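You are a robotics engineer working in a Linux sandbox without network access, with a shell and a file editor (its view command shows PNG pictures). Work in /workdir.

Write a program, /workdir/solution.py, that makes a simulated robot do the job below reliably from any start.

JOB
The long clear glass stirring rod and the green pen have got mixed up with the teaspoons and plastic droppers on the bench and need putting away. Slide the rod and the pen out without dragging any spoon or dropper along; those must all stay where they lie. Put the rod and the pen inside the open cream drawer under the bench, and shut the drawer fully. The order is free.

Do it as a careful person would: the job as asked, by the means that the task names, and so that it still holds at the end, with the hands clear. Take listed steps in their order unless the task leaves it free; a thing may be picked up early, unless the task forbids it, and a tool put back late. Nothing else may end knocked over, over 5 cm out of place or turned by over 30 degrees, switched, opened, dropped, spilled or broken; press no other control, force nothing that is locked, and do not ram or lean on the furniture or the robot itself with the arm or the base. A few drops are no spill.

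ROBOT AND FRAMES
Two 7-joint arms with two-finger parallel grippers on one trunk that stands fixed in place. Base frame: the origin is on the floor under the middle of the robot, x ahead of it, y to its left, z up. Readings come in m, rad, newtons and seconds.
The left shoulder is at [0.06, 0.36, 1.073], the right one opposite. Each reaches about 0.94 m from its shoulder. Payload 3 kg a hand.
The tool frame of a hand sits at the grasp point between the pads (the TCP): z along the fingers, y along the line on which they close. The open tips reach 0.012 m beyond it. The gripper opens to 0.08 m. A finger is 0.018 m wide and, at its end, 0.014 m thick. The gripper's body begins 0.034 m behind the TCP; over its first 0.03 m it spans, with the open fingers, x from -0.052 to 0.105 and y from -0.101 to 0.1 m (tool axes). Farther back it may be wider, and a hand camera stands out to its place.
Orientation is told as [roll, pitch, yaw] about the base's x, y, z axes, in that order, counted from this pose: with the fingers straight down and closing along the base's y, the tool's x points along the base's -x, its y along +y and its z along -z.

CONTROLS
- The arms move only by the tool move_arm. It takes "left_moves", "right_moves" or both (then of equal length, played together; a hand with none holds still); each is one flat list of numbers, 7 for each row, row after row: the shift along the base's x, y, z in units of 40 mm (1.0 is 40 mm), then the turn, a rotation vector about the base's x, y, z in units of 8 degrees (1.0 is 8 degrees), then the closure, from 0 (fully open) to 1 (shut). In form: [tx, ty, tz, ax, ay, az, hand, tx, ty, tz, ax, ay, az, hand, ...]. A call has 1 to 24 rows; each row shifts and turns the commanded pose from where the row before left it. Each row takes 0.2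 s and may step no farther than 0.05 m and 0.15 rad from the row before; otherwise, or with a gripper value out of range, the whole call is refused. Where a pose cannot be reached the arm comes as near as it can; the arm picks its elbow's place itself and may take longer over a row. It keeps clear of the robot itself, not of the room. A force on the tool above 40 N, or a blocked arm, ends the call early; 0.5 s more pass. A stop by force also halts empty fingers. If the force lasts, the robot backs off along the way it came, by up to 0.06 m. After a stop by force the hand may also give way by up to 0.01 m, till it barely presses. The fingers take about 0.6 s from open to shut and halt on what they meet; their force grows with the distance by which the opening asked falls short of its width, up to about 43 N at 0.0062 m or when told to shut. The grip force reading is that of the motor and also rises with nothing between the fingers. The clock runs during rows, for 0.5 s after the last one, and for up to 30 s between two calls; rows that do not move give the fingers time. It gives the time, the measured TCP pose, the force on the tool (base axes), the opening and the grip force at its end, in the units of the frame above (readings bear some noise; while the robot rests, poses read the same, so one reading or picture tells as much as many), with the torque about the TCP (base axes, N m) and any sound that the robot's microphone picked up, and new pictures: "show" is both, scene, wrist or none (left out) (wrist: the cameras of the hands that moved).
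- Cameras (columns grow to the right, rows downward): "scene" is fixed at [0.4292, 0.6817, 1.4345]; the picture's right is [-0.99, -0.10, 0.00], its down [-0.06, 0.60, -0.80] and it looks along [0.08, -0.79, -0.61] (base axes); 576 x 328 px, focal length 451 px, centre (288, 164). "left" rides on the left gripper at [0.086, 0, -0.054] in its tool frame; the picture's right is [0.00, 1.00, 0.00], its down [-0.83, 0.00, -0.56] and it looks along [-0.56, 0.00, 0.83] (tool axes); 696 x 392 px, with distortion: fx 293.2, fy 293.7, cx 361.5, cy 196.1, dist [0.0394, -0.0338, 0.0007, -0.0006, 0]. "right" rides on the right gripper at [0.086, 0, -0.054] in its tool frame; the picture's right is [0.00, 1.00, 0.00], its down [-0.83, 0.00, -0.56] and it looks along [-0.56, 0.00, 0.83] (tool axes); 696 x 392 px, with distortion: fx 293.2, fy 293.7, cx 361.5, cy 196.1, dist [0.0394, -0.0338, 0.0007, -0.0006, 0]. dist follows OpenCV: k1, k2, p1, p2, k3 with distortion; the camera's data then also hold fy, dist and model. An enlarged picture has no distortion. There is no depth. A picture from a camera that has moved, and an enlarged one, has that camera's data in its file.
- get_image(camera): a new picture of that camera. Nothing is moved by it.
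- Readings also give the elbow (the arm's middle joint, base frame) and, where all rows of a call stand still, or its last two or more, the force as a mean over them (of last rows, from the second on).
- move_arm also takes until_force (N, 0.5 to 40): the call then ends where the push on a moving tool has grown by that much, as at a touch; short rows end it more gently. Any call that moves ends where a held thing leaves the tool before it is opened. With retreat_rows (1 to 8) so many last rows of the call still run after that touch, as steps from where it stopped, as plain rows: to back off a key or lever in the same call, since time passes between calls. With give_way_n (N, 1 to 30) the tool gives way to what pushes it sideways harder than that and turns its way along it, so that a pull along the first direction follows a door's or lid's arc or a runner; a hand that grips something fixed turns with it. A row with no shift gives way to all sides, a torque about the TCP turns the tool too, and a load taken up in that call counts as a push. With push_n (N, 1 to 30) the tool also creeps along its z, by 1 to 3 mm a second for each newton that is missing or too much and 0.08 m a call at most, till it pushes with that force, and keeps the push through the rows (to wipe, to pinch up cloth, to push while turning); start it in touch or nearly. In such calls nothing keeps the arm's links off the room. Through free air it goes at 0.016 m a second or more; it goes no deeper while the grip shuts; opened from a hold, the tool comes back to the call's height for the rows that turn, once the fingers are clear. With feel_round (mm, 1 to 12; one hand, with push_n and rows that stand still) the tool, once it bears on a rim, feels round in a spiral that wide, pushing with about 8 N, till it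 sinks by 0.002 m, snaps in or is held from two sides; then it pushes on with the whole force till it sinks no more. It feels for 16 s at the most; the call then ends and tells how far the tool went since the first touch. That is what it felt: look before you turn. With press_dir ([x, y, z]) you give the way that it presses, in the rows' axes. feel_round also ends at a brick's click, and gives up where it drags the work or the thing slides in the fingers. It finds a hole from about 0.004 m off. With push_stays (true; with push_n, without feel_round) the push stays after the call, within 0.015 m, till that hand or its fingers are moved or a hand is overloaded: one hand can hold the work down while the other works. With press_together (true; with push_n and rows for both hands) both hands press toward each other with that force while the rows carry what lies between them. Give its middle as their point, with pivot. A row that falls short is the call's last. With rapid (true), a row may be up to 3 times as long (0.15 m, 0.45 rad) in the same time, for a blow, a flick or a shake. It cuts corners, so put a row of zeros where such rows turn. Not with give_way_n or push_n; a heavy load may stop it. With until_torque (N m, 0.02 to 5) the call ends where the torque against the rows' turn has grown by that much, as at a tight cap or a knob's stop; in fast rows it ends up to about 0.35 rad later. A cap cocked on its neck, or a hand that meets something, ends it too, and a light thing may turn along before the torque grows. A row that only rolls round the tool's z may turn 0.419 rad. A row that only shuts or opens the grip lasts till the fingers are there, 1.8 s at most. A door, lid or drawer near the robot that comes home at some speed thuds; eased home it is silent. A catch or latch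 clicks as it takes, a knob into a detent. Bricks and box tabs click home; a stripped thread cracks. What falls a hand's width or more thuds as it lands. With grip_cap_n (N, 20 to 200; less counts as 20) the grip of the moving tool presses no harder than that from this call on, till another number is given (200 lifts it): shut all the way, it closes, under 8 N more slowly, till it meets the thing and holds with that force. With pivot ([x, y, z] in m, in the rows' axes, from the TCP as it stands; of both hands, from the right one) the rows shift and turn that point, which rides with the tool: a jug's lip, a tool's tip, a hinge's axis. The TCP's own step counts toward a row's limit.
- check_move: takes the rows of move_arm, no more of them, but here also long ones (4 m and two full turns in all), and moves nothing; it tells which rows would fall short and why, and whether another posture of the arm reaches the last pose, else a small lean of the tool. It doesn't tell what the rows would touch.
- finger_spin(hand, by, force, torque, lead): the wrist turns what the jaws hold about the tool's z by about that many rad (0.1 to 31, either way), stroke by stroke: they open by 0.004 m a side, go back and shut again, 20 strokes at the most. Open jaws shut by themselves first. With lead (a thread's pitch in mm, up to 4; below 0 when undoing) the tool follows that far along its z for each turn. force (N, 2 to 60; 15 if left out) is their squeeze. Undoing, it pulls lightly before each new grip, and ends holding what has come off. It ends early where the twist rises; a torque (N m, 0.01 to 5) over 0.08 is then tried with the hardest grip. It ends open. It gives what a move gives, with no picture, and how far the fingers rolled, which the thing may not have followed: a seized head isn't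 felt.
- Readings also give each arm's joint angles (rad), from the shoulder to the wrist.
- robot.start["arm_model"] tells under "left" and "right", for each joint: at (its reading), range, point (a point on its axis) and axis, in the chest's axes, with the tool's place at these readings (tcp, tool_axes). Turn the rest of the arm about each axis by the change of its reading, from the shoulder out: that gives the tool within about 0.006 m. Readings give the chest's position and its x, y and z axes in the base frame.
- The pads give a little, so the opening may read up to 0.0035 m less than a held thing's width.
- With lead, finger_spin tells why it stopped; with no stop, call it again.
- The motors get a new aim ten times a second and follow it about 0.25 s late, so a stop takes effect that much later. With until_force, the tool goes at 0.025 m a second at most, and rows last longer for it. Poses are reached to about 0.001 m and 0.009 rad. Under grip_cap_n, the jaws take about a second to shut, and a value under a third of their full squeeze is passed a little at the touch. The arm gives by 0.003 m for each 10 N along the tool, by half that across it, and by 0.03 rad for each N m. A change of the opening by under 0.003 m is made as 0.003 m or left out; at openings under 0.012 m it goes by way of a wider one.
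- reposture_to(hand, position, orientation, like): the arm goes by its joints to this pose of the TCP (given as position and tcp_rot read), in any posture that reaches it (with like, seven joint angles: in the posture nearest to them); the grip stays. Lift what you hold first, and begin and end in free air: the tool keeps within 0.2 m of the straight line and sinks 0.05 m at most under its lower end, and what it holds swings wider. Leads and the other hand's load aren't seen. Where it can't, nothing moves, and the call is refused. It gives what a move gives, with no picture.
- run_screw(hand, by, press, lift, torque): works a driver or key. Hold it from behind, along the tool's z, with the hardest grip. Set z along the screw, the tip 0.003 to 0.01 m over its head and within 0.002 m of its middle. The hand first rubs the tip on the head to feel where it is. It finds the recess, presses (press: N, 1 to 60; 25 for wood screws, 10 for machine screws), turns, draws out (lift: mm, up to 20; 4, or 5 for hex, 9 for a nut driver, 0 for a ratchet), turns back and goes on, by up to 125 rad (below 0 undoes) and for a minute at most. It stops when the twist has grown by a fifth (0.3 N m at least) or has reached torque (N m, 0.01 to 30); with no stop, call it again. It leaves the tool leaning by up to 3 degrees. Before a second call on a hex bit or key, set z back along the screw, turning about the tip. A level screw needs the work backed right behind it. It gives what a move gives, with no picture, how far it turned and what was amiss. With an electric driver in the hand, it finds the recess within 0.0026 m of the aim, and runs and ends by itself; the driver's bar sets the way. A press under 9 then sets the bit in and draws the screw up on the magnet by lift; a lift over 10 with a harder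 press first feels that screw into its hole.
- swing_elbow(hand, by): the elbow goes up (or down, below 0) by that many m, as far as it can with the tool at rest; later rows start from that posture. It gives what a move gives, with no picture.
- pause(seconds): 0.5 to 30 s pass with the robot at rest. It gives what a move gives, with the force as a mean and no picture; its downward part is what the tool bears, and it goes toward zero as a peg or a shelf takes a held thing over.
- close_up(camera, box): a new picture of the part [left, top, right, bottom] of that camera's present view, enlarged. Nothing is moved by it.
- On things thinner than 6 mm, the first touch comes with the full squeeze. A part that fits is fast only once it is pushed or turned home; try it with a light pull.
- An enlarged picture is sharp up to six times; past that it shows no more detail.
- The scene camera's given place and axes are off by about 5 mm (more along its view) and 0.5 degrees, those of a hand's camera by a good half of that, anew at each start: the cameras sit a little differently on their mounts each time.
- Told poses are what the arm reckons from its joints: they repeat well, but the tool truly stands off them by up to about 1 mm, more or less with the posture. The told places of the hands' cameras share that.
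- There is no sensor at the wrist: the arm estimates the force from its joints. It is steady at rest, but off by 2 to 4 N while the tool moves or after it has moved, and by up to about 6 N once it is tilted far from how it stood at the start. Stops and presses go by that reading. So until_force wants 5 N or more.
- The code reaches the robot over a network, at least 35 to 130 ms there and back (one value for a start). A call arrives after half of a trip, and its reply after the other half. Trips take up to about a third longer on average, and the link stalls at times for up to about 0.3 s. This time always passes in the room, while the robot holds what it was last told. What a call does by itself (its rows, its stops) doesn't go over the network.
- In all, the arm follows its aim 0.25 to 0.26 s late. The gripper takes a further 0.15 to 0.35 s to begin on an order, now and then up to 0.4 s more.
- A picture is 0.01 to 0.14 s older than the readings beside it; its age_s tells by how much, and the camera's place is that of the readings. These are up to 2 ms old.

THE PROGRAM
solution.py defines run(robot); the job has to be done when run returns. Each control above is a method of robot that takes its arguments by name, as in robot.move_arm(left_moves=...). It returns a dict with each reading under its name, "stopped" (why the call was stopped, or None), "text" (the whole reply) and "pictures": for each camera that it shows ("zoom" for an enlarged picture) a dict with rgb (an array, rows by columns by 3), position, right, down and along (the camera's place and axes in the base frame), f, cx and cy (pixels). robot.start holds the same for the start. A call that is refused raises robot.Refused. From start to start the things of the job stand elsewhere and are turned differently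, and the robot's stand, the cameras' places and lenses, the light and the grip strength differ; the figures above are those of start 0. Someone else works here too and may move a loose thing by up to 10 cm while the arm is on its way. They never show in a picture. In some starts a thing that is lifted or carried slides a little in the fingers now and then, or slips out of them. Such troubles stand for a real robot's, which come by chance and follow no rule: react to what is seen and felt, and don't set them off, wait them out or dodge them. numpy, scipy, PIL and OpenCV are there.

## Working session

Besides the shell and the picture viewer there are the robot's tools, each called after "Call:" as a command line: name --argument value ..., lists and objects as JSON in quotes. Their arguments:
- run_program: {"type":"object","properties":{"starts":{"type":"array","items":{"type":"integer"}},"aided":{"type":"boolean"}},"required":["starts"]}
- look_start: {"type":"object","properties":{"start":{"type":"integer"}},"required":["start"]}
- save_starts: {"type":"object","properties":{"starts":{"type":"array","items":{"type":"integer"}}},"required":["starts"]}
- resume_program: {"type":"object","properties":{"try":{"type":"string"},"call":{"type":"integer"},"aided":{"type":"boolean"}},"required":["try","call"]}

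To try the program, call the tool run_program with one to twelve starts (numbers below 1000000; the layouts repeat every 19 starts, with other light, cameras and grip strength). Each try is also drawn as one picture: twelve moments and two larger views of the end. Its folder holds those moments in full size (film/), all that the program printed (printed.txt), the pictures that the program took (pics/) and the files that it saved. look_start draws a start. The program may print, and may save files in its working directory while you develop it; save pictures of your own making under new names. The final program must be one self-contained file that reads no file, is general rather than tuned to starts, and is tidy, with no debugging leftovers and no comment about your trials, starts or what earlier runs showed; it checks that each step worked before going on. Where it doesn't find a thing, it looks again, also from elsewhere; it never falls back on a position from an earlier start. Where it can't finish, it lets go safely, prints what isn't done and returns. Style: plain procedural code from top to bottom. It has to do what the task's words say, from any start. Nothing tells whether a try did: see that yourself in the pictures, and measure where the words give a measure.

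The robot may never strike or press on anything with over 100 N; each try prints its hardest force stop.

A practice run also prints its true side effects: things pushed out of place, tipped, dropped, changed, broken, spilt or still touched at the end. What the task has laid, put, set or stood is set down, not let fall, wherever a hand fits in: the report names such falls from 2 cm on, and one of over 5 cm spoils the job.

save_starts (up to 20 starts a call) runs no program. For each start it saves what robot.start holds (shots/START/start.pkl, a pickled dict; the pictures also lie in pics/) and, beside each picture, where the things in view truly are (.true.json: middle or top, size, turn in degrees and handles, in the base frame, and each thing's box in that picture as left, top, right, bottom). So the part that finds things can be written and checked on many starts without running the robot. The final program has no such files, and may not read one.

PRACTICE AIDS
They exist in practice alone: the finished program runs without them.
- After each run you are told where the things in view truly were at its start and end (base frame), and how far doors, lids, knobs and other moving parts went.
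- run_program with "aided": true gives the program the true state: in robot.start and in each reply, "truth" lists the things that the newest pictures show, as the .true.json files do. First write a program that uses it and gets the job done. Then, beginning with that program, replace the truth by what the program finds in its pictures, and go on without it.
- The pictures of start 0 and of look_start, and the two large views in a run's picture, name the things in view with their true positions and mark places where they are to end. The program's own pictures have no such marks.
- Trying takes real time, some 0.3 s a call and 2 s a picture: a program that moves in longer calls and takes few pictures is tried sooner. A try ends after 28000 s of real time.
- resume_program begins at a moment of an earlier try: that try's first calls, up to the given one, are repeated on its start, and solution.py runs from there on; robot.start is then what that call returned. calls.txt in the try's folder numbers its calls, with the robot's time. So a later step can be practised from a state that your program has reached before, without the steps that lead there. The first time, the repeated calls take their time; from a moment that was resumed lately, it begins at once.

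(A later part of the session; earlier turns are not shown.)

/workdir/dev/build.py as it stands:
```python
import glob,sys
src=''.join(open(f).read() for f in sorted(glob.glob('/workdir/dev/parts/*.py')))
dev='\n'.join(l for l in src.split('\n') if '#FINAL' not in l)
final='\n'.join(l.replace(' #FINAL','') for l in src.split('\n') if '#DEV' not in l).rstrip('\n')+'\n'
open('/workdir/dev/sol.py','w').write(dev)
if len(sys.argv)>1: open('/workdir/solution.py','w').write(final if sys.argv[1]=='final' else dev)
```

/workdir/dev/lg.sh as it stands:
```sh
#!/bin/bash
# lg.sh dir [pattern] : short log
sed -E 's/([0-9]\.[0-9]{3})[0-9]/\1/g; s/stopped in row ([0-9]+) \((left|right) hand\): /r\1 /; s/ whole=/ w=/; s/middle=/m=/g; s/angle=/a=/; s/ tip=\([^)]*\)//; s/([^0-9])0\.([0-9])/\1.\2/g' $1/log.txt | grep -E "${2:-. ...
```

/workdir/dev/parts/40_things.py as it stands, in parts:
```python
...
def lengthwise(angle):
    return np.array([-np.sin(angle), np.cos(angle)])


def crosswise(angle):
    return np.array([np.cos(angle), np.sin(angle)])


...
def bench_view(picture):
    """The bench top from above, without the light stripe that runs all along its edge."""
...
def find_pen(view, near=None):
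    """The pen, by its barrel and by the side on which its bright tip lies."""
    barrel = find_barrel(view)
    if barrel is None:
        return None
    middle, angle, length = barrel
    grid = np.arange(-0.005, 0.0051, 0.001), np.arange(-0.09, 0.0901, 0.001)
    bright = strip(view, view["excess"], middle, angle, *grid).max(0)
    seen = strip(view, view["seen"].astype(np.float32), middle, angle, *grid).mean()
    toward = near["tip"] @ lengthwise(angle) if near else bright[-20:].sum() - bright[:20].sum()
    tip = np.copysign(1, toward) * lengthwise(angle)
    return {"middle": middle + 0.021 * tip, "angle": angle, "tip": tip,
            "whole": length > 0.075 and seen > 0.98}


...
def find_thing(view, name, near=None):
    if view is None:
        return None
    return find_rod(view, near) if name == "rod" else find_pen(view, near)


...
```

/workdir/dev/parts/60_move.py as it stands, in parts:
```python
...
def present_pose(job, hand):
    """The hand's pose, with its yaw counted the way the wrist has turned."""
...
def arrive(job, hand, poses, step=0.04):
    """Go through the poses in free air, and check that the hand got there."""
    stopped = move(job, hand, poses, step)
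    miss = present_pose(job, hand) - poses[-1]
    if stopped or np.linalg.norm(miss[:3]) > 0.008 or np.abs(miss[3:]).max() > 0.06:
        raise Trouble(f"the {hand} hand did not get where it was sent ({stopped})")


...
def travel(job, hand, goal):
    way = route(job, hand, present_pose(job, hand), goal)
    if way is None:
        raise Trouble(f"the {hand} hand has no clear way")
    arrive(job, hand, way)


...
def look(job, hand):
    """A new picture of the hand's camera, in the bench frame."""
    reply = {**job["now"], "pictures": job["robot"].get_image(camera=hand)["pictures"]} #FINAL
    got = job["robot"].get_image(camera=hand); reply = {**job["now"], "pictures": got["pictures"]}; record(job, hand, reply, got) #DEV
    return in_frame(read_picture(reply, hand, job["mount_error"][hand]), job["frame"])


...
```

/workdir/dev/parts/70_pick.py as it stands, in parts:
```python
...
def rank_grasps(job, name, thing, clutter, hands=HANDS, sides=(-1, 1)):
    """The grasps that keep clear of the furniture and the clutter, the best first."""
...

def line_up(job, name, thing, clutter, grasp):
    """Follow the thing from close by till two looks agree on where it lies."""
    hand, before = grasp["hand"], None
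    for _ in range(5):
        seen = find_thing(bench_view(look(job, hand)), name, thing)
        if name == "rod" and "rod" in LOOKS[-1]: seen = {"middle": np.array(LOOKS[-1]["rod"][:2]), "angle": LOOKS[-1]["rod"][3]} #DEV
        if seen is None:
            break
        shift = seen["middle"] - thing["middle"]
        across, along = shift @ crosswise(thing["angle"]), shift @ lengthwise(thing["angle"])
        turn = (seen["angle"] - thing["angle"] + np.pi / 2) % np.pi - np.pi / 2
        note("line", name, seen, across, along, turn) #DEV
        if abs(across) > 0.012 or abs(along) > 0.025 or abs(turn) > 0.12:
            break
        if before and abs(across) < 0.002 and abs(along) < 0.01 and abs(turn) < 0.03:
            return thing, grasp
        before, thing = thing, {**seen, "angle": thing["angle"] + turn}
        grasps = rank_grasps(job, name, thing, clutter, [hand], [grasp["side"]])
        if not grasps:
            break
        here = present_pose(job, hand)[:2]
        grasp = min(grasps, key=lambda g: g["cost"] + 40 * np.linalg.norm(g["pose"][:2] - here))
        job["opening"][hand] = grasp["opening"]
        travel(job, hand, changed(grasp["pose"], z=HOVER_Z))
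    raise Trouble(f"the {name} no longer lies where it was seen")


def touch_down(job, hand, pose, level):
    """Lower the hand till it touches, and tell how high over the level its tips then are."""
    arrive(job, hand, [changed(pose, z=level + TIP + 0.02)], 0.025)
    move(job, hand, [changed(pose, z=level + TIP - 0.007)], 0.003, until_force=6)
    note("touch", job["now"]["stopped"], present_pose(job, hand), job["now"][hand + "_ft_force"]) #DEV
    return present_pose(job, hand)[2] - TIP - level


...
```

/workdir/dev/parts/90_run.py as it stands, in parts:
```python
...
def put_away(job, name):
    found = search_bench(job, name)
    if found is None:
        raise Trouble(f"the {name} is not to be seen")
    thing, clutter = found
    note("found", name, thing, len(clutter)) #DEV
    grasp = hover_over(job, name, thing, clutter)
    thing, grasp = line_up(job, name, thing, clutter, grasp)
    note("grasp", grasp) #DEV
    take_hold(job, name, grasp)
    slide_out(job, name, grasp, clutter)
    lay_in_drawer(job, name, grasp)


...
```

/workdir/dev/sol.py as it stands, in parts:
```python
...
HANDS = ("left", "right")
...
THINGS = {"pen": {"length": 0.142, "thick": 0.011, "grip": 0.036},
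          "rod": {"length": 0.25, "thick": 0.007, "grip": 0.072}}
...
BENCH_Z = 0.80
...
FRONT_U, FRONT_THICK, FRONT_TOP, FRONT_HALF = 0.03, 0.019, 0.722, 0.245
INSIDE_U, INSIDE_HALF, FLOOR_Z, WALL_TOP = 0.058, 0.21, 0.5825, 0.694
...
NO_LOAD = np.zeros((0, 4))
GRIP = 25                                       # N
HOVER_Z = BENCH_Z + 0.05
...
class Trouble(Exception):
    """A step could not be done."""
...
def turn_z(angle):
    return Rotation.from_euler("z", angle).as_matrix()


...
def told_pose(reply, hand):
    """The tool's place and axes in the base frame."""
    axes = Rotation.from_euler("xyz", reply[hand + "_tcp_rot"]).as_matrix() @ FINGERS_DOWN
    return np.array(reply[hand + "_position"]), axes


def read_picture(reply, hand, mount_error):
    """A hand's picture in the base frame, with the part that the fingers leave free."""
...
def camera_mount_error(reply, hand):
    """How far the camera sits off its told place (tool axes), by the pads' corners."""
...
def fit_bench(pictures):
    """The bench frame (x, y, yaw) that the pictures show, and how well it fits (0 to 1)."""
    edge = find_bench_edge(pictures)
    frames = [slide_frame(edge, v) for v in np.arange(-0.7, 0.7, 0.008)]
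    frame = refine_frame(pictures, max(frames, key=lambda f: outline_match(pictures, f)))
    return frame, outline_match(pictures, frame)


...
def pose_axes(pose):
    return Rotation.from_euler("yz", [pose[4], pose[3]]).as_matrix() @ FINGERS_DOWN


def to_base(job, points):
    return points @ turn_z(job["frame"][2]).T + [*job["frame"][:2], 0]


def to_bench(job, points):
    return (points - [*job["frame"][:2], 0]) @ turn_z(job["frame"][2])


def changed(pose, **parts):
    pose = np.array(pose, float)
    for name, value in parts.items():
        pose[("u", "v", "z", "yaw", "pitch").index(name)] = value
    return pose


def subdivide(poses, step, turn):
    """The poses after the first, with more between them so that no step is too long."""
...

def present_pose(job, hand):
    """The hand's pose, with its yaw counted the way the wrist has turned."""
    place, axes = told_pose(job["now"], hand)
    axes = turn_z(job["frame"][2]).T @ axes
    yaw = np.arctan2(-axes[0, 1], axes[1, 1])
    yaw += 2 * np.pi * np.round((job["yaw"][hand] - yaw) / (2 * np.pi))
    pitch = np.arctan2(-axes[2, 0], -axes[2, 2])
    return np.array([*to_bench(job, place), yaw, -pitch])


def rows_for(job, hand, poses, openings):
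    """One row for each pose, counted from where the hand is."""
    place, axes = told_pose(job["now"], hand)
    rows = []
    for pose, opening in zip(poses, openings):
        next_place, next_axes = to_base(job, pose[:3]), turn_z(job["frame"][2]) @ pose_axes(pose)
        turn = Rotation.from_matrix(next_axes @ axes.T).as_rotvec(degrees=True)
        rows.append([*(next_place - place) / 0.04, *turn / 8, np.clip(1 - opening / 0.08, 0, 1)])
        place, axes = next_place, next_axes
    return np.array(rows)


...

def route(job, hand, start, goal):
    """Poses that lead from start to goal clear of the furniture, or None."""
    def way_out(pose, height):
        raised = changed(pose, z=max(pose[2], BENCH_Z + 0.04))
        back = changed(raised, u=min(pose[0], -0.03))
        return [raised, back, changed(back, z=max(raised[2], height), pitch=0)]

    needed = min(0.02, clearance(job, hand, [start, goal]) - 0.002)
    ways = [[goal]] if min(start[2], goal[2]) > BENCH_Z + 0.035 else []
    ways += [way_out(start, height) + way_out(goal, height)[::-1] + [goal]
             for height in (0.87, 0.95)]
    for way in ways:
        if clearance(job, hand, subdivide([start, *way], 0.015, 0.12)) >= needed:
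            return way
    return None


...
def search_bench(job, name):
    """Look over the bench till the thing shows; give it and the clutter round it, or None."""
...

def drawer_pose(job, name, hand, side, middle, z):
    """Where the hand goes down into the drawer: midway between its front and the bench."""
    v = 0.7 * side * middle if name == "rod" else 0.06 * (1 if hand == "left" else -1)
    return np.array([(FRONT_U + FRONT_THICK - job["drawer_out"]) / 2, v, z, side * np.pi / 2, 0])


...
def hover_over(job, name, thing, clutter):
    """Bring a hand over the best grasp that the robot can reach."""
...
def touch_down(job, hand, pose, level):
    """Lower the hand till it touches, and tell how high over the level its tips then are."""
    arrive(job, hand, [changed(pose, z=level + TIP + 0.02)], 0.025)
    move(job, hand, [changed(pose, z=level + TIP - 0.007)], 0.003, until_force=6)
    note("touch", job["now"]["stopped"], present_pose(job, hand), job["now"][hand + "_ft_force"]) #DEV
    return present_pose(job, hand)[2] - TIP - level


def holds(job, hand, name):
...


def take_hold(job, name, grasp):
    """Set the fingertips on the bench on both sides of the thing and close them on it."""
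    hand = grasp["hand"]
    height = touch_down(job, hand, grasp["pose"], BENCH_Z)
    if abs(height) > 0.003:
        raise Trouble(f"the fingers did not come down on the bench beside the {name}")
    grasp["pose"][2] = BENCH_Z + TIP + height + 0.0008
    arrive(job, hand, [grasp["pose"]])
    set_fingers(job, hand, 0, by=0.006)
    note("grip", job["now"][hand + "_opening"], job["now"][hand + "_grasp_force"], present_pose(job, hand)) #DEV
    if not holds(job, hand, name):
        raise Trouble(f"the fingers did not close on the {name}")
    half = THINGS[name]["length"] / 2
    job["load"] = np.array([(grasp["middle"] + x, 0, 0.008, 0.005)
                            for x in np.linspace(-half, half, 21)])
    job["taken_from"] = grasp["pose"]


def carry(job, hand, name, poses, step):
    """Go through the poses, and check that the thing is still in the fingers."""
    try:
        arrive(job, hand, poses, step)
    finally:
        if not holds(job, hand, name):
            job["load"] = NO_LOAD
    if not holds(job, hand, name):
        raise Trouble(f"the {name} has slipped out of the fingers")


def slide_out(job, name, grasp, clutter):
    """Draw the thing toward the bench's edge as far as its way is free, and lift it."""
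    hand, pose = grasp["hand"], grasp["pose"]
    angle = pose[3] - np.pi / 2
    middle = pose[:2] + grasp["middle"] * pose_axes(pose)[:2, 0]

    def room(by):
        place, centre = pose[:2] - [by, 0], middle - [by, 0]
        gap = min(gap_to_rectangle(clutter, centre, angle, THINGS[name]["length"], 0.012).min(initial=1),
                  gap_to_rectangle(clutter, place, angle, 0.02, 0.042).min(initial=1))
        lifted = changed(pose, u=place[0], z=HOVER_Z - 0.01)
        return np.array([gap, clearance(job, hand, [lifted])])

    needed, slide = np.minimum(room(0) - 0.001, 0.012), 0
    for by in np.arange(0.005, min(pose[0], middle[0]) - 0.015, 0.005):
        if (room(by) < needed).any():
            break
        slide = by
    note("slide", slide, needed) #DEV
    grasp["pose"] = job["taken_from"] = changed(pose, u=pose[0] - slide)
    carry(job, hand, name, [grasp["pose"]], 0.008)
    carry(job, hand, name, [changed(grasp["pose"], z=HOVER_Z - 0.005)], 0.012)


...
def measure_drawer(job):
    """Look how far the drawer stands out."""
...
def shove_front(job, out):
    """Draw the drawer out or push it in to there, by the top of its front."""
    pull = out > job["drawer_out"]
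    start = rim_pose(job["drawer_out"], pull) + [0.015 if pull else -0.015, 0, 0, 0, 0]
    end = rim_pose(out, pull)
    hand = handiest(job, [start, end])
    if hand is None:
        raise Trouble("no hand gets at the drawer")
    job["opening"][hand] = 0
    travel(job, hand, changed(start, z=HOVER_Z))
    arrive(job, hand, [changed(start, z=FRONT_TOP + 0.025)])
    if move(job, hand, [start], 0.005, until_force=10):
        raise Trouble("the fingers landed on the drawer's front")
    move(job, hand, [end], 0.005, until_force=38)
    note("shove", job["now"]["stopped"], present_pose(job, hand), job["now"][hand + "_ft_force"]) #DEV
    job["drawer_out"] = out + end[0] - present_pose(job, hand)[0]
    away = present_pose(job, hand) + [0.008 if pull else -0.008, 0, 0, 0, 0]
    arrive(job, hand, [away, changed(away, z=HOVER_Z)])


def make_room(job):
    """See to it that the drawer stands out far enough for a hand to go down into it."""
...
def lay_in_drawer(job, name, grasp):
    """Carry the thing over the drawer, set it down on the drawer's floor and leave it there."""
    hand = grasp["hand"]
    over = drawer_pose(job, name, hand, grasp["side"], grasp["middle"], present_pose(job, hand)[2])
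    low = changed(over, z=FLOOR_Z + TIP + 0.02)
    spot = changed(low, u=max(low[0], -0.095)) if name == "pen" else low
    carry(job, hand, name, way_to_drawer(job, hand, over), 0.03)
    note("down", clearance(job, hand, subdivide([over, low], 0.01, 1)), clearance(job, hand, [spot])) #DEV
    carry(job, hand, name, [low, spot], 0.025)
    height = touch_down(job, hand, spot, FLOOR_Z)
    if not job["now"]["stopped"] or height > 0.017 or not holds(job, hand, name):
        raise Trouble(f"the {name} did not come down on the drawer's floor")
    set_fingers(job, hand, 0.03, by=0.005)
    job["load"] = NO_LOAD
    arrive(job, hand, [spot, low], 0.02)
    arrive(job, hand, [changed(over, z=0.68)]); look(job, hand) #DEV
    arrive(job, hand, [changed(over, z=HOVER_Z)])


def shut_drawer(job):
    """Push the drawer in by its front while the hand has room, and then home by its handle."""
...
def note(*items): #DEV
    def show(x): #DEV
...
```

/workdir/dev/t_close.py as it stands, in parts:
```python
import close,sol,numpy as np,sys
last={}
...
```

```bash
cd /workdir/dev; for m in 0.001 0.003; do sed -i -E "s/seen &= places\[\.\.\., 0\] > -?[0-9.]+/seen \&= places[..., 0] > $m/" parts/40_things.py; python3 build.py; python3 t_close.py start7 start3/look08 start16/look11; done; ./lg.sh ../runs/009_start7 'frame|rod |LOOK 1[01]|grip|touch'
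```

```text
008_start3/look08 | 0.46 0.0 -0 0.4 | 0.47 0.1 1 0.0 | off 0.11 edge 0.10
009_start16/look11 | 0.35 -0.5 2 -0.1 | 0.34 -0.6 2 0.0 | off 0.24 edge 0.19
009_start7/look10 | 0.33 0.5 -25 2.1 | 0.18 -1.2 21 2.3 | off 0.13 edge 0.35
009_start7/look11 | 0.30 0.9 -30 1.6 | 0.17 0.6 -176 -1.2 | off 0.12 edge 0.32
008_start3/look08 | 0.46 0.0 -0 0.4 | 0.47 0.1 1 0.0 | off 0.11 edge 0.04
009_start16/look11 | 0.35 -0.5 2 -0.1 | 0.34 -0.6 2 0.0 | off 0.24 edge 0.16
009_start7/look10 | 0.31 1.0 -25 2.1 | 0.17 -1.2 20 2.3 | off 0.13 edge 0.32
009_start7/look11 | 0.30 1.4 -30 1.6 | 0.16 1.1 -177 -1.2 | off 0.12 edge 0.32
frame (.669 -.172 .006) .705
touch r9 TOUCH (.022 .240 .812 -1.635 .000) (.400 -.200 .900)
grip .009 20.400 (.021 .241 .812 -1.626 .000)
touch r9 TOUCH (-.094 .059 .595 -1.570 .000) (-.600 -.900 -.300)
rod {m=(.005 .098) a=-.004 w=True score=.307}
found rod {m=(.005 .098) a=-.004 w=True score=.307} 3856
LOOK 10 left 76.800 (.005 .098 .848 -1.578 .003) {rod=(.006 .098 .803 -.024) out=.307 pen=(-.094 .076 .587 .010)}
rod {m=(.009 -.079) a=-.043 w=False score=.185}
line rod {m=(.006 .098) a=-.024} .000 -.000 -.019
LOOK 11 left 78.100 (.007 .098 .849 -1.593 .002) {rod=(.006 .098 .803 -.024) out=.307 pen=(-.094 .076 .587 .010)}
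rod {m=(.009 -.084) a=-.050 w=False score=.172}
line rod {m=(.006 .098) a=-.024} .000 .000 .000
touch r10 TOUCH (.006 .097 .812 -1.599 .000) (.100 -.800 1.200)
grip .005 29.500 (.006 .098 .812 -1.591 -.000)
touch r10 TOUCH (-.128 -.001 .595 -1.571 .002) (1.000 .500 2.200)
```

```bash
cd /workdir/dev; sed -i -E "s/seen &= places\[\.\.\., 0\] > -?[0-9.]+/seen \&= places[..., 0] > 0.002/; s/return rod if rod\[\"score\"\] > 0.12 else None/return rod if rod[\"score\"] > 0.18 else None/" parts/40_things.py
python3 - <<'E'
s=open('/workdir/dev/parts/60_move.py').read()
s=s.replace('''    if stopped or np.linalg.norm(miss[:3])''','''    if stopped or np.linalg.norm(miss[:3]) > 0.003 or np.abs(miss[3:]).max() > 0.025: note("MISS", stopped, miss, job["now"][hand + "_joint angles"], job["now"]["text"][:300].replace("\\n", " | ")) #DEV
    if stopped or np.linalg.norm(miss[:3])''')
open('/workdir/dev/parts/60_move.py','w').write(s)
s=open('/workdir/dev/parts/40_things.py').read()
s=s.replace('''"whole": length > 0.075 and seen > 0.98}''','''"whole": length > 0.078 and (near is not None or seen > 0.98)}''')
open('/workdir/dev/parts/40_things.py','w').write(s)
s=open('/workdir/dev/parts/70_pick.py').read()
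a=s.index('def line_up');b=s.index('def touch_down')
s=s[:a]+'''def lies_within(thing, other, across, along, turn):
    """Whether two sightings differ by less than that."""
    shift = other["middle"] - thing["middle"]
    return (abs(shift @ crosswise(thing["angle"])) < across
            and abs(shift @ lengthwise(thing["angle"])) < along
            and abs(np.sin(other["angle"] - thing["angle"])) < turn)


def line_up(job, name, thing, clutter, grasp):
    """Set the hand right from close by, till two looks agree on where the thing lies."""
    hand, before = grasp["hand"], None
    for _ in range(5):
        seen = find_thing(bench_view(look(job, hand)), name, thing)
        note("line", name, seen) #DEV
        if seen is None or not lies_within(thing, seen, 0.01, 0.035, 0.1):
            break
        if before and lies_within(before, seen, 0.002, 0.012, 0.025):
            return grasp
        angle = seen["angle"] + np.pi * np.round((thing["angle"] - seen["angle"]) / np.pi)
        unsure = 0 if seen["whole"] else (thing["middle"] - seen["middle"]) @ lengthwise(angle)
        before, fresh = seen, {"middle": seen["middle"] + unsure * lengthwise(angle), "angle": angle}
        grasps = rank_grasps(job, name, fresh, clutter, [hand], [grasp["side"]])
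        if not grasps:
            break
        here = present_pose(job, hand)[:2]
        grasp = min(grasps, key=lambda g: g["cost"] + 40 * np.linalg.norm(g["pose"][:2] - here))
        job["opening"][hand] = grasp["opening"]
        travel(job, hand, changed(grasp["pose"], z=HOVER_Z))
    raise Trouble(f"the {name} no longer lies where it was seen")


'''+s[b:]
open('/workdir/dev/parts/70_pick.py','w').write(s)
s=open('/workdir/dev/parts/90_run.py').read()
s=s.replace("thing, grasp = line_up","grasp = line_up")
open('/workdir/dev/parts/90_run.py','w').write(s)
E
python3 build.py dev
```

```text
(no output)
```

Call:
run_program --starts '[12]' --aided true

```text
start 12: the program crashed; ended at 17 s after 8 calls; force stops 0; side effects: none; picture: runs/010_start12/film.png
truly, at the start (base frame, m): stirring rod middle [0.72, -0.064, 0.803], turned -90.0 degrees; valves drawer middle [0.61, -0.17, 0.622], slid to 0.25 (shut 0.0, open 0.38); pen middle [0.711, 0.175, 0.805], turned 80.0 degrees; teaspoon middle [0.77, 0.046, 0.807], turned -80.0 degrees; dropper middle [0.884, -0.258, 0.807], turned -116.0 degrees; dropper middle [0.77, 0.216, 0.807], turned -100.0 degrees; teaspoon middle [0.725, 0.346, 0.807], turned -70.0 degrees; teaspoon middle [0.725, -0.284, 0.807], turned 70.0 degrees; left instrument stand flow dial middle [0.82, -0.072, 0.86], turned to 0.0 degrees (shut 0.0, open 240.0); left instrument stand range dial middle [0.84, -0.072, 1.174], turned to 0.0 degrees (shut 0.0, open 240.0)
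truly, at the end (base frame, m): stirring rod middle [0.72, -0.064, 0.803], turned -90.0 degrees; valves drawer middle [0.553, -0.17, 0.622], slid to 0.3066 (shut 0.0, open 0.38); pen middle [0.711, 0.175, 0.805], turned 80.0 degrees; teaspoon middle [0.77, 0.046, 0.807], turned -80.0 degrees; dropper middle [0.884, -0.258, 0.807], turned -116.0 degrees; teaspoon middle [0.725, -0.284, 0.807], turned 70.0 degrees; supply box middle [0.755, -0.085, 0.61], turned -96.0 degrees; supply box middle [0.755, -0.255, 0.61], turned -85.0 degrees
truly, parts that move: valves drawer slides from 0 (shut) to 380 (open) mm: 250 at the start, 250 to 306.6 on the way, 306.6 at the end; left instrument stand flow dial turns from 0 (shut) to 240 (open) degrees: 0 at the start, 0 to 0 on the way, 0 at the end; left instrument stand range dial turns from 0 (shut) to 240 (open) degrees: 0 at the start, 0 to 0 on the way, 0 at the end; eluents cupboard door turns from 0 (shut) to 100 (open) degrees: 0 at the start, 0 to 0 on the way, 0 at the end
Traceback (most recent call last):
  File "solution.py", line 1001, in run
    make_room(job)
    ~~~~~~~~~^^^^^
  File "solution.py", line 920, in make_room
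    shove_front(job, wanted)
    ~~~~~~~~~~~^^^^^^^^^^^^^
  File "solution.py", line 907, in shove_front
    arrive(job, hand, [away, changed(away, z=HOVER_Z)])
    ~~~~~~^^^^^^^^^^^^^^^^^^^^^^^^^^^^^^^^^^^^^^^^^^^^^
  File "solution.py", line 614, in arrive
    raise Trouble(f"the {hand} hand did not get where it was sent ({stopped})")
<run_path>.Trouble: the left hand did not get where it was sent (None)
```

```bash
cd /workdir/dev; ./lg.sh ../runs/010_start12 'shove|MISS' 600; grep -h MISS -c ../runs/010*/log.txt
```

```text
shove None (-.243 .001 .718 .006 .181) (18.800 -3.400 -6.900)
MISS None (-.009 -.001 .000 -.003 .013) (.677 .648 .291 1.740 -.030 .899 .946) time_s: 17.4 | left_position: [.424, -.169, .850] | left_tcp_rot: [.007, .194, .004] | left_ft_force: [.1, .5, 1.0] | left_wrist_torque: [-.11, -.04, .0] | left_opening: .0 | left_grasp_force: 31.4 | left_joint angles: [.677, .648, .291, 1.74, -.03, .899, .946] | left_elbow: [.242, .182, 1.
1
```

```bash
cd /workdir/dev; python3 - <<'E'
s=open('parts/60_move.py').read()
a=s.index('def rows_for');b=s.index('def route')
s=s[:a]+'''def base_pose(job, pose):
    return to_base(job, pose[:3]), turn_z(job["frame"][2]) @ pose_axes(pose)


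def rows_for(job, hand, poses):
    """One row for each pose, counted from the pose that the hand was last told."""
    place, axes = job["aim"][hand]
    rows = []
    for next_place, next_axes in (base_pose(job, pose) for pose in poses):
        turn = Rotation.from_matrix(next_axes @ axes.T).as_rotvec(degrees=True)
        rows.append([*(next_place - place) / 0.04, *turn / 8, closure(job["opening"][hand])])
        place, axes = next_place, next_axes
    return np.array(rows)


def closure(opening):
    return np.clip(1 - opening / 0.08, 0, 1)


def play(job, hand, rows, **options):
    """Run the rows, in as many calls as it takes; tell why they were stopped, if so."""
    for first in range(0, len(rows), 24):
        flat = rows[first:first + 24].ravel().tolist()
        job["now"] = job["robot"].move_arm(**{hand + "_moves": flat}, **options)
        job["yaw"][hand] = present_pose(job, hand)[3]
        if job["now"]["stopped"]:
            job["aim"][hand] = told_pose(job["now"], hand)
            return job["now"]["stopped"]
    return None


def move(job, hand, poses, step=0.04, **options):
    """Go through the poses; tell why the move was stopped, if so."""
    fine = subdivide([aimed_pose(job, hand), *poses], step, 0.12)
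    rows = rows_for(job, hand, fine + fine[-1:])
    job["aim"][hand] = base_pose(job, fine[-1])
    return play(job, hand, rows, **options)


def arrive(job, hand, poses, step=0.04):
    """Go through the poses in free air, and check that the hand got there."""
    for way in (poses, poses[-1:]):
        stopped = move(job, hand, way, step)
        miss = present_pose(job, hand) - poses[-1]
        if stopped or np.linalg.norm(miss[:3]) > 0.003 or np.abs(miss[3:]).max() > 0.025: note("MISS", stopped, miss, present_pose(job, hand), job["now"][hand + "_joint angles"], job["now"][hand + "_opening"], [l for l in job["now"]["text"].split("\\n") if not l.startswith(("left", "right", "chest", "time"))]) #DEV
        if not stopped and np.linalg.norm(miss[:3]) < 0.005 and np.abs(miss[3:]).max() < 0.05:
            return
        job["aim"][hand] = told_pose(job["now"], hand)
        if stopped or np.linalg.norm(miss[:3]) > 0.025:
            break
    raise Trouble(f"the {hand} hand did not get where it was sent ({stopped or 'out of reach'})")


def set_fingers(job, hand, opening, by=0.08):
    """Open or shut the fingers; they close by no more than that much for each row."""
    widths = np.arange(job["now"][hand + "_opening"] - by, max(opening, 0.015), -by)
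    rows = np.zeros((len(widths) + 4, 7))
    rows[:, 6] = closure(np.r_[widths, [opening] * 4])
    job["opening"][hand] = opening
    play(job, hand, rows, grip_cap_n=GRIP)


def in_reach(job, hand, poses):
    """Whether the robot says that the hand can go through the poses."""
    rows = rows_for(job, hand, subdivide([aimed_pose(job, hand), *poses], 1.0, 1.5))
    reply = job["robot"].check_move(**{hand + "_moves": rows.ravel().tolist()})
    return "fall short" not in reply["text"]


'''+s[b:]
a=s.index('def present_pose');b=s.index('def base_pose')
s=s[:a]+'''def bench_pose(job, hand, place, axes):
    """A tool's pose in the bench frame, with its yaw counted the way the wrist has turned."""
    axes = turn_z(job["frame"][2]).T @ axes
    yaw = np.arctan2(-axes[0, 1], axes[1, 1])
    yaw += 2 * np.pi * np.round((job["yaw"][hand] - yaw) / (2 * np.pi))
    return np.array([*to_bench(job, place), yaw, np.arctan2(axes[2, 0], -axes[2, 2])])


def present_pose(job, hand):
    return bench_pose(job, hand, *told_pose(job["now"], hand))


def aimed_pose(job, hand):
    return bench_pose(job, hand, *job["aim"][hand])


'''+s[b:]
open('parts/60_move.py','w').write(s)

s=open('parts/70_pick.py').read()
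s=s.replace('''    job["taken_from"] = grasp["pose"]
''','')
s=s.replace('''grasp["pose"] = job["taken_from"] = changed''','''grasp["pose"] = changed''')
s=s.replace('''    try:
        arrive(job, hand, poses, step)
    finally:
        if not holds(job, hand, name):
            job["load"] = NO_LOAD
    if not holds''','''    arrive(job, hand, poses, step)
    if not holds''')
open('parts/70_pick.py','w').write(s)

s=open('parts/80_drawer.py').read()
s=s.replace('''    away = present_pose(job, hand) + [0.008 if pull else -0.008, 0, 0, 0, 0]
''','''    away = changed(end, u=present_pose(job, hand)[0] + (0.008 if pull else -0.008))
''')
s=s.replace('''    arrive(job, hand, [changed(over, z=0.68)]); look(job, hand) #DEV
''','''    arrive(job, hand, [changed(over, z=0.68)]); look(job, hand) #DEV
''')
open('parts/80_drawer.py','w').write(s)
E
cat > parts/90_run.py <<'E'
# ---------------------------------------------------------------- the job

def let_go(job, name, grasp):
    """Set down what the hand may still hold, and bring the hand up into free air."""
    hand = grasp["hand"]
    pose = changed(aimed_pose(job, hand), pitch=0)
    in_drawer = pose[2] < BENCH_Z
    if len(job["load"]) and holds(job, hand, name):
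        if not in_drawer:
            pose = grasp["pose"]
            travel(job, hand, changed(pose, z=HOVER_Z))
        touch_down(job, hand, pose, FLOOR_Z if in_drawer else BENCH_Z)
    job["load"] = NO_LOAD
    if job["opening"][hand] < grasp["opening"]:
        set_fingers(job, hand, min(grasp["opening"], 0.03))
    pose[2] = present_pose(job, hand)[2] + 0.01
    if in_drawer:
        arrive(job, hand, [pose], 0.02)
        pose[0] = gap_middle(job)
    arrive(job, hand, [pose, changed(pose, z=max(pose[2], HOVER_Z))], 0.02)


def put_away(job, name):
    """Bring the thing from the bench into the drawer; tell whether it is there."""
    for _ in range(6):
        grasp = None
        try:
            found = search_bench(job, name)
            if found is None:
                return False
            thing, clutter = found
            note("found", name, thing, len(clutter)) #DEV
            grasp = line_up(job, name, thing, clutter, hover_over(job, name, thing, clutter))
            note("grasp", grasp) #DEV
            take_hold(job, name, grasp)
            slide_out(job, name, grasp, clutter)
            lay_in_drawer(job, name, grasp)
            return True
        except Trouble as trouble:
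            print(f"Trying again: {trouble}.")
            note("TROUBLE", trouble, job["now"]["time_s"]) #DEV
            if grasp:
                look(job, grasp["hand"]) #DEV
                let_go(job, name, grasp)
    return False


def run(robot):
    start = robot.start
    job = {"robot": robot, "now": start, "hand": "left", "load": NO_LOAD, "drawer_out": 0.38,
           "aim": {hand: told_pose(start, hand) for hand in HANDS},
           "opening": {hand: start[hand + "_opening"] for hand in HANDS},
           "mount_error": {hand: camera_mount_error(start, hand) for hand in HANDS}}
    job["frame"], quality = fit_bench([read_picture(start, hand, job["mount_error"][hand]) for hand in HANDS])
    job["yaw"] = {hand: -job["frame"][2] for hand in HANDS}
    note("frame", job["frame"], quality) #DEV
    make_room(job)
    for name in THINGS:
        if not put_away(job, name):
            print("NOT DONE", name)
    measure_drawer(job)
    shut_drawer(job)
    measure_drawer(job)
E
python3 - <<'E'
s=open('/workdir/dev/parts/70_pick.py').read()
s=s.replace('''def drawer_pose(job, name, hand, side, middle, z):
    """Where the hand goes down into the drawer: midway between its front and the bench."""
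''','''def gap_middle(job):
    """The u midway between the drawer's front and the bench."""
    return (FRONT_U + FRONT_THICK - job["drawer_out"]) / 2


def drawer_pose(job, name, hand, side, middle, z):
    """Where the hand goes down into the drawer."""
''').replace('''np.array([(FRONT_U + FRONT_THICK - job["drawer_out"]) / 2, v, z''','''np.array([gap_middle(job), v, z''')
open('/workdir/dev/parts/70_pick.py','w').write(s)
E
python3 build.py dev; python3 -c "import sol"; grep -n "LOOKS\[-1\]" sol.py
```

```text
(no output)
```

Call:
run_program --starts '[12,0,1,4,5,6]' --aided true

```text
start 12: the program ran to its end; ended at 144 s after 75 calls; force stops 0; side effects: none; picture: runs/011_start12/film.png
truly, at the start (base frame, m): stirring rod middle [0.72, -0.064, 0.803], turned -90.0 degrees; valves drawer middle [0.61, -0.17, 0.622], slid to 0.25 (shut 0.0, open 0.38); pen middle [0.711, 0.175, 0.805], turned 80.0 degrees; teaspoon middle [0.77, 0.046, 0.807], turned -80.0 degrees; dropper middle [0.884, -0.258, 0.807], turned -116.0 degrees; dropper middle [0.77, 0.216, 0.807], turned -100.0 degrees; teaspoon middle [0.725, 0.346, 0.807], turned -70.0 degrees; teaspoon middle [0.725, -0.284, 0.807], turned 70.0 degrees; left instrument stand flow dial middle [0.82, -0.072, 0.86], turned to 0.0 degrees (shut 0.0, open 240.0); left instrument stand range dial middle [0.84, -0.072, 1.174], turned to 0.0 degrees (shut 0.0, open 240.0)
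truly, at the end (base frame, m): stirring rod middle [0.845, -0.185, 0.587], turned -90.0 degrees; valves drawer middle [0.86, -0.17, 0.622], slid to 0.0 (shut 0.0, open 0.38); pen middle [0.885, -0.124, 0.588], turned 91.0 degrees; teaspoon middle [0.77, 0.046, 0.807], turned -80.0 degrees; dropper middle [0.884, -0.258, 0.807], turned -116.0 degrees; teaspoon middle [0.725, -0.284, 0.807], turned 70.0 degrees; left instrument stand flow dial middle [0.82, -0.072, 0.86], turned to 0.0 degrees (shut 0.0, open 240.0)
truly, parts that move: valves drawer slides from 0 (shut) to 380 (open) mm: 250 at the start, -0 to 304.4 on the way, 0 at the end; left instrument stand flow dial turns from 0 (shut) to 240 (open) degrees: 0 at the start, 0 to 0 on the way, 0 at the end; left instrument stand range dial turns from 0 (shut) to 240 (open) degrees: 0 at the start, 0 to 0 on the way, 0 at the end; eluents cupboard door turns from 0 (shut) to 100 (open) degrees: 0 at the start, 0 to 0 on the way, 0 at the end

start 0: the program ran to its end; ended at 163 s after 87 calls; force stops 0; side effects: none; picture: runs/011_start0/film.png
truly, at the start (base frame, m): stirring rod middle [0.72, -0.068, 0.803], turned -90.0 degrees; valves drawer middle [0.61, -0.12, 0.622], slid to 0.25 (shut 0.0, open 0.38); pen middle [0.712, 0.158, 0.805], turned 90.0 degrees; teaspoon middle [0.836, -0.132, 0.807], turned 149.0 degrees; dropper middle [0.892, -0.28, 0.807], turned 19.0 degrees; teaspoon middle [0.725, -0.288, 0.807], turned 70.0 degrees; teaspoon middle [0.725, 0.342, 0.807], turned -70.0 degrees; dropper middle [0.77, 0.212, 0.807], turned -100.0 degrees; left instrument stand flow dial middle [0.82, -0.022, 0.86], turned to 0.0 degrees (shut 0.0, open 240.0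); left instrument stand zero dial middle [0.84, 0.033, 1.174], turned to 120.0 degrees (shut 0.0, open 240.0); left instrument stand range dial middle [0.84, -0.022, 1.174], turned to 0.0 degrees (shut 0.0, open 240.0)
truly, at the end (base frame, m): stirring rod middle [0.72, -0.068, 0.803], turned -90.0 degrees; valves drawer middle [0.86, -0.12, 0.622], slid to 0.0 (shut 0.0, open 0.38); pen middle [0.878, -0.09, 0.588], turned 90.0 degrees; teaspoon middle [0.836, -0.132, 0.807], turned 149.0 degrees; dropper middle [0.892, -0.28, 0.807], turned 19.0 degrees; teaspoon middle [0.725, -0.288, 0.807], turned 70.0 degrees; left instrument stand flow dial middle [0.82, -0.022, 0.86], turned to 0.0 degrees (shut 0.0, open 240.0); left instrument stand range dial middle [0.84, -0.022, 1.174], turned to 0.0 degrees (shut 0.0, open 240.0); left instrument stand zero dial middle [0.84, 0.033, 1.174], turned to 120.0 degrees (shut 0.0, open 240.0)
truly, parts that move: valves drawer slides from 0 (shut) to 380 (open) mm: 250 at the start, -0 to 306.1 on the way, 0 at the end; left instrument stand flow dial turns from 0 (shut) to 240 (open) degrees: 0 at the start, 0 to 0 on the way, 0 at the end; left instrument stand zero dial turns from 0 (shut) to 240 (open) degrees: 120 at the start, 120 to 120 on the way, 120 at the end; left instrument stand range dial turns from 0 (shut) to 240 (open) degrees: 0 at the start, 0 to 0 on the way, 0 at the end; eluents cupboard door turns from 0 (shut) to 100 (open) degrees: 0 at the start, 0 to 0 on the way, 0 at the end
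Trying again: the rod no longer lies where it was seen.
Trying again: the rod no longer lies where it was seen.
Trying again: the rod no longer lies where it was seen.
Trying again: the rod no longer lies where it was seen.
Trying again: the rod no longer lies where it was seen.
Trying again: the rod no longer lies where it was seen.
NOT DONE rod

start 1: the program ran to its end; ended at 137 s after 74 calls; force stops 1, the hardest at 40 N; side effects: none; picture: runs/011_start1/film.png
truly, at the start (base frame, m): stirring rod middle [0.772, 0.228, 0.803], turned -39.0 degrees; valves drawer middle [0.622, 0.099, 0.622], slid to 0.25 (shut 0.0, open 0.38); pen middle [0.443, 0.433, 0.805], turned -45.0 degrees; teaspoon middle [0.578, 0.37, 0.807], turned -35.0 degrees; dropper middle [0.862, 0.289, 0.807], turned 64.0 degrees; dropper middle [0.457, 0.49, 0.807], turned -55.0 degrees; teaspoon middle [0.334, 0.55, 0.807], turned -25.0 degrees; left instrument stand zero dial middle [0.677, 0.37, 1.174], turned to 120.0 degrees (shut 0.0, open 240.0); left instrument stand flow dial middle [0.702, 0.317, 0.86], turned to 0.0 degrees (shut 0.0, open 240.0); left instrument stand range dial middle [0.716, 0.331, 1.174], turned to 0.0 degrees (shut 0.0, open 240.0)
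truly, at the end (base frame, m): valves drawer middle [0.799, 0.276, 0.622], slid to 0.0 (shut 0.0, open 0.38); teaspoon middle [0.578, 0.37, 0.807], turned -35.0 degrees; dropper middle [0.862, 0.289, 0.807], turned 64.0 degrees; teaspoon middle [0.779, 0.105, 0.807], turned 115.0 degrees; left instrument stand flow dial middle [0.702, 0.317, 0.86], turned to 0.0 degrees (shut 0.0, open 240.0); left instrument stand range dial middle [0.716, 0.331, 1.174], turned to 0.0 degrees (shut 0.0, open 240.0); left instrument stand zero dial middle [0.677, 0.37, 1.174], turned to 120.0 degrees (shut 0.0, open 240.0)
truly, parts that move: valves drawer slides from 0 (shut) to 380 (open) mm: 250 at the start, -0 to 307 on the way, 0 at the end; left instrument stand zero dial turns from 0 (shut) to 240 (open) degrees: 120 at the start, 120 to 120 on the way, 120 at the end; left instrument stand flow dial turns from 0 (shut) to 240 (open) degrees: 0 at the start, 0 to 0 on the way, 0 at the end; left instrument stand range dial turns from 0 (shut) to 240 (open) degrees: 0 at the start, 0 to 0 on the way, 0 at the end

start 4: the program ran to its end; ended at 144 s after 99 calls; force stops 0; side effects: none; picture: runs/011_start4/film.png
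truly, at the start (base frame, m): stirring rod middle [0.672, 0.134, 0.803], turned -45.0 degrees; valves drawer middle [0.693, -0.042, 0.622], slid to 0.25 (shut 0.0, open 0.38); pen middle [0.508, 0.26, 0.805], turned 136.0 degrees; teaspoon middle [0.653, 0.226, 0.807], turned -39.0 degrees; dropper middle [0.778, 0.099, 0.807], turned -53.0 degrees; dropper middle [0.51, 0.367, 0.807], turned -55.0 degrees; left instrument stand zero dial middle [0.747, 0.228, 1.174], turned to 120.0 degrees (shut 0.0, open 240.0); teaspoon middle [0.386, 0.427, 0.807], turned -25.0 degrees; left instrument stand range dial middle [0.786, 0.19, 1.174], turned to 0.0 degrees (shut 0.0, open 240.0); left instrument stand flow dial middle [0.772, 0.175, 0.86], turned to 0.0 degrees (shut 0.0, open 240.0)
truly, at the end (base frame, m): stirring rod middle [0.863, 0.121, 0.587], turned -45.0 degrees; valves drawer middle [0.87, 0.135, 0.622], slid to 0.0 (shut 0.0, open 0.38); pen middle [0.498, 0.325, 0.804], turned 135.0 degrees; teaspoon middle [0.653, 0.226, 0.807], turned -39.0 degrees; dropper middle [0.778, 0.099, 0.807], turned -53.0 degrees; teaspoon middle [0.386, 0.427, 0.807], turned -25.0 degrees; dropper middle [0.51, 0.367, 0.807], turned -55.0 degrees; teaspoon middle [0.832, -0.018, 0.807], turned 115.0 degrees; left instrument stand flow dial middle [0.772, 0.175, 0.86], turned to 0.0 degrees (shut 0.0, open 240.0); left instrument stand range dial middle [0.786, 0.19, 1.174], turned to 0.0 degrees (shut 0.0, open 240.0); left instrument stand zero dial middle [0.747, 0.228, 1.174], turned to 120.0 degrees (shut 0.0, open 240.0)
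truly, parts that move: valves drawer slides from 0 (shut) to 380 (open) mm: 250 at the start, -0 to 308.3 on the way, 0 at the end; left instrument stand zero dial turns from 0 (shut) to 240 (open) degrees: 120 at the start, 120 to 120 on the way, 120 at the end; left instrument stand range dial turns from 0 (shut) to 240 (open) degrees: 0 at the start, 0 to 0 on the way, 0 at the end; left instrument stand flow dial turns from 0 (shut) to 240 (open) degrees: 0 at the start, 0 to 0 on the way, 0 at the end
Trying again: the pen no longer lies where it was seen.
Trying again: no hand gets at the pen.
Trying again: no hand gets at the pen.
Trying again: no hand gets at the pen.
Trying again: no hand gets at the pen.
Trying again: no hand gets at the pen.
NOT DONE pen

start 5: the program ran to its end; ended at 141 s after 82 calls; force stops 0; side effects: none; picture: runs/011_start5/film.png
truly, at the start (base frame, m): stirring rod middle [0.67, -0.176, 0.803], turned -90.0 degrees; valves drawer middle [0.56, -0.22, 0.622], slid to 0.25 (shut 0.0, open 0.38); pen middle [0.637, 0.061, 0.805], turned -93.0 degrees; teaspoon middle [0.79, -0.246, 0.807], turned -85.0 degrees; dropper middle [0.729, -0.166, 0.807], turned 85.0 degrees; teaspoon middle [0.675, -0.396, 0.807], turned 70.0 degrees; teaspoon middle [0.675, 0.234, 0.807], turned -70.0 degrees; dropper middle [0.72, 0.104, 0.807], turned -100.0 degrees; left instrument stand range dial middle [0.79, -0.122, 1.174], turned to 0.0 degrees (shut 0.0, open 240.0); left instrument stand zero dial middle [0.79, -0.067, 1.174], turned to 120.0 degrees (shut 0.0, open 240.0); left instrument stand flow dial middle [0.77, -0.122, 0.86], turned to 0.0 degrees (shut 0.0, open 240.0)
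truly, at the end (base frame, m): stirring rod middle [0.796, -0.196, 0.587], turned -89.0 degrees; valves drawer middle [0.81, -0.22, 0.622], slid to 0.0 (shut 0.0, open 0.38); pen middle [0.828, -0.132, 0.588], turned -90.0 degrees; teaspoon middle [0.79, -0.246, 0.807], turned -85.0 degrees; dropper middle [0.729, -0.166, 0.807], turned 85.0 degrees; left instrument stand flow dial middle [0.77, -0.122, 0.86], turned to 0.0 degrees (shut 0.0, open 240.0); teaspoon middle [0.675, -0.396, 0.807], turned 70.0 degrees; left instrument stand range dial middle [0.79, -0.122, 1.174], turned to 0.0 degrees (shut 0.0, open 240.0); left instrument stand zero dial middle [0.79, -0.067, 1.174], turned to 120.0 degrees (shut 0.0, open 240.0)
truly, parts that move: valves drawer slides from 0 (shut) to 380 (open) mm: 250 at the start, -0 to 303.4 on the way, 0 at the end; left instrument stand range dial turns from 0 (shut) to 240 (open) degrees: 0 at the start, 0 to 0 on the way, 0 at the end; left instrument stand zero dial turns from 0 (shut) to 240 (open) degrees: 120 at the start, 120 to 120 on the way, 120 at the end; left instrument stand flow dial turns from 0 (shut) to 240 (open) degrees: 0 at the start, 0 to 0 on the way, 0 at the end; eluents cupboard door turns from 0 (shut) to 100 (open) degrees: 0 at the start, 0 to 0 on the way, 0 at the end

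start 6: the program ran to its end; ended at 134 s after 72 calls; force stops 0; side effects: none; picture: runs/011_start6/film.png
truly, at the start (base frame, m): stirring rod middle [0.62, -0.1, 0.803], turned -90.0 degrees; valves drawer middle [0.51, -0.17, 0.622], slid to 0.25 (shut 0.0, open 0.38); pen middle [0.62, 0.15, 0.805], turned -90.0 degrees; teaspoon middle [0.67, 0.01, 0.807], turned -80.0 degrees; dropper middle [0.775, -0.164, 0.807], turned 14.0 degrees; dropper middle [0.67, 0.18, 0.807], turned -100.0 degrees; left instrument stand flow dial middle [0.72, -0.072, 0.86], turned to 0.0 degrees (shut 0.0, open 240.0); teaspoon middle [0.625, 0.31, 0.807], turned -70.0 degrees; left instrument stand range dial middle [0.74, -0.072, 1.174], turned to 0.0 degrees (shut 0.0, open 240.0); teaspoon middle [0.625, -0.32, 0.807], turned 70.0 degrees; supply box middle [0.712, -0.085, 0.61], turned -96.0 degrees; conductivity meter middle [0.755, -0.591, 1.276], turned -90.0 degrees
truly, at the end (base frame, m): valves drawer middle [0.76, -0.17, 0.622], slid to 0.0 (shut 0.0, open 0.38); teaspoon middle [0.67, 0.01, 0.807], turned -80.0 degrees; dropper middle [0.775, -0.164, 0.807], turned 14.0 degrees; teaspoon middle [0.625, -0.32, 0.807], turned 70.0 degrees; left instrument stand flow dial middle [0.72, -0.072, 0.86], turned to 0.0 degrees (shut 0.0, open 240.0); left instrument stand range dial middle [0.74, -0.072, 1.174], turned to 0.0 degrees (shut 0.0, open 240.0); left instrument stand zero dial middle [0.74, -0.017, 1.174], turned to 120.0 degrees (shut 0.0, open 240.0)
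truly, parts that move: valves drawer slides from 0 (shut) to 380 (open) mm: 250 at the start, -0 to 303.8 on the way, 0 at the end; left instrument stand flow dial turns from 0 (shut) to 240 (open) degrees: 0 at the start, 0 to 0 on the way, 0 at the end; left instrument stand range dial turns from 0 (shut) to 240 (open) degrees: 0 at the start, 0 to 0 on the way, 0 at the end; eluents cupboard door turns from 0 (shut) to 100 (open) degrees: 0 at the start, 0 to 0 on the way, 0 at the end; left instrument stand zero dial turns from 0 (shut) to 240 (open) degrees: 120 at the start, 120 to 120 on the way, 120 at the end
```

```bash
cd /workdir/dev; ./lg.sh ../runs/011_start0 'rod |rodnear|plan|LOOK (9|10) ' | sed -n '2,12p'; echo; ./lg.sh ../runs/011_start4 'pen \{|plan|LOOK [4-7] |TROU' | head -14; echo; ./lg.sh ../runs/011_start1 'shove|push'; grep -h MISS ../runs/011*/log.txt | cut -c1-250; grep -h -E "^(grip|slide)" ../runs/011*/log.txt | cut -c1-22 | tr '\n' ';'
```

```text
rod {m=(.050 .050) a=.000 w=True score=.456}
found rod {m=(.050 .050) a=.000 w=True score=.456} 3856
plan {hand=right side=1 pose=(.043 .002 .813 1.570 .000) opening=.037 cost=1.544 m=-.048 room=.032 gap=.031 aside=.007}
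rodnear {m=(.052 -.010) a=.004 w=False score=.339}
line rod {m=(.052 -.010) a=.004 w=False score=.339}
TROUBLE the rod no longer lies where it was seen 73.400
LOOK 9 right 77.500 (-.029 .129 .999 -.002 -.120) {rod=(.052 .051 .803 .001) out=.306 pen=(-.096 .029 .588 .001)}
rod {m=(.050 .052) a=.000 w=True score=.533}
found rod {m=(.050 .052) a=.000 w=True score=.533} 3710
plan {hand=right side=1 pose=(.043 .028 .813 1.570 .000) opening=.037 cost=.494 m=-.024 room=.017 gap=.032 aside=.007}
LOOK 10 right 83.400 (.043 .027 .848 1.570 -.003) {rod=(.052 .051 .803 .001) out=.306 pen=(-.096 .029 .588 .001)}

found pen {m=(.022 .347) a=.017 w=True} 4576
plan {hand=right side=1 pose=(.015 .340 .813 1.588 .000) opening=.041 cost=.825 m=-.006 room=.028 gap=.023 aside=.007}
LOOK 4 right 34.700 (.015 .340 .850 1.591 .002) {rod=(.051 .139 .803 .000) out=.308 pen=(.063 .397 .804 .000)}
line pen {m=(.061 .404) a=.000 w=True}
TROUBLE the pen no longer lies where it was seen 34.700
LOOK 5 right 38.600 (-.030 .129 1.000 -.002 -.122) {rod=(.051 .139 .803 .000) out=.308 pen=(.063 .397 .804 .000)}
LOOK 6 right 41.500 (-.030 .403 .999 -.001 -.120) {rod=(.051 .139 .803 .000) out=.308 pen=(.063 .397 .804 .000)}
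found pen {m=(.061 .401) a=.020 w=True} 4224
TROUBLE no hand gets at the pen 41.500
LOOK 7 right 44.900 (-.030 .129 1.000 -.001 -.120) {rod=(.051 .139 .803 .000) out=.308 pen=(.063 .397 .804 .000)}
found pen {m=(.061 .401) a=.018 w=True} 4256
TROUBLE no hand gets at the pen 47.900
found pen {m=(.061 .401) a=.016 w=True} 4240
TROUBLE no hand gets at the pen 54.400

shove None (-.245 .000 .718 .002 .192) (10.100 12.800 -.300)
shove None (-.092 -.000 .718 -.005 .003) (-13.100 -6.000 2.700)
push1 None (-.023 -.000 .000 -.000 .003) (-9.500 -8.000 .800)
push2 None (.001 -.000 .000 .000 .006) (-19.100 -12.400 .600)
grip 0.0084 26.5000 (0;slide 0 (0.0120 0.0120;grip 0.0108 26.4000 (0;slide 0.0250 (0.0120 0;grip 0.0057 26.0000 (0;slide 0 (0.0120 0.0101;grip 0.0092 25.6000 (0;slide 0.0150 (0.0120 0;grip 0.0058 24.1000 (0;slide 0.0250 (0.0120 0;grip 0.0058 26.4000 (0;slide 0.0250 (0.0120 0;grip 0.0087 26.5000 (0;slide 0 (0.0120 0.0120;grip 0.0058 22.7000 (0;slide 0.0350 (0.0120 0;grip 0.0110 20.4000 (0;slide 0.0200 (0.0120 0;grip 0.0060 22.5000 (0;slide 0.0250 (0.0120 0;
```

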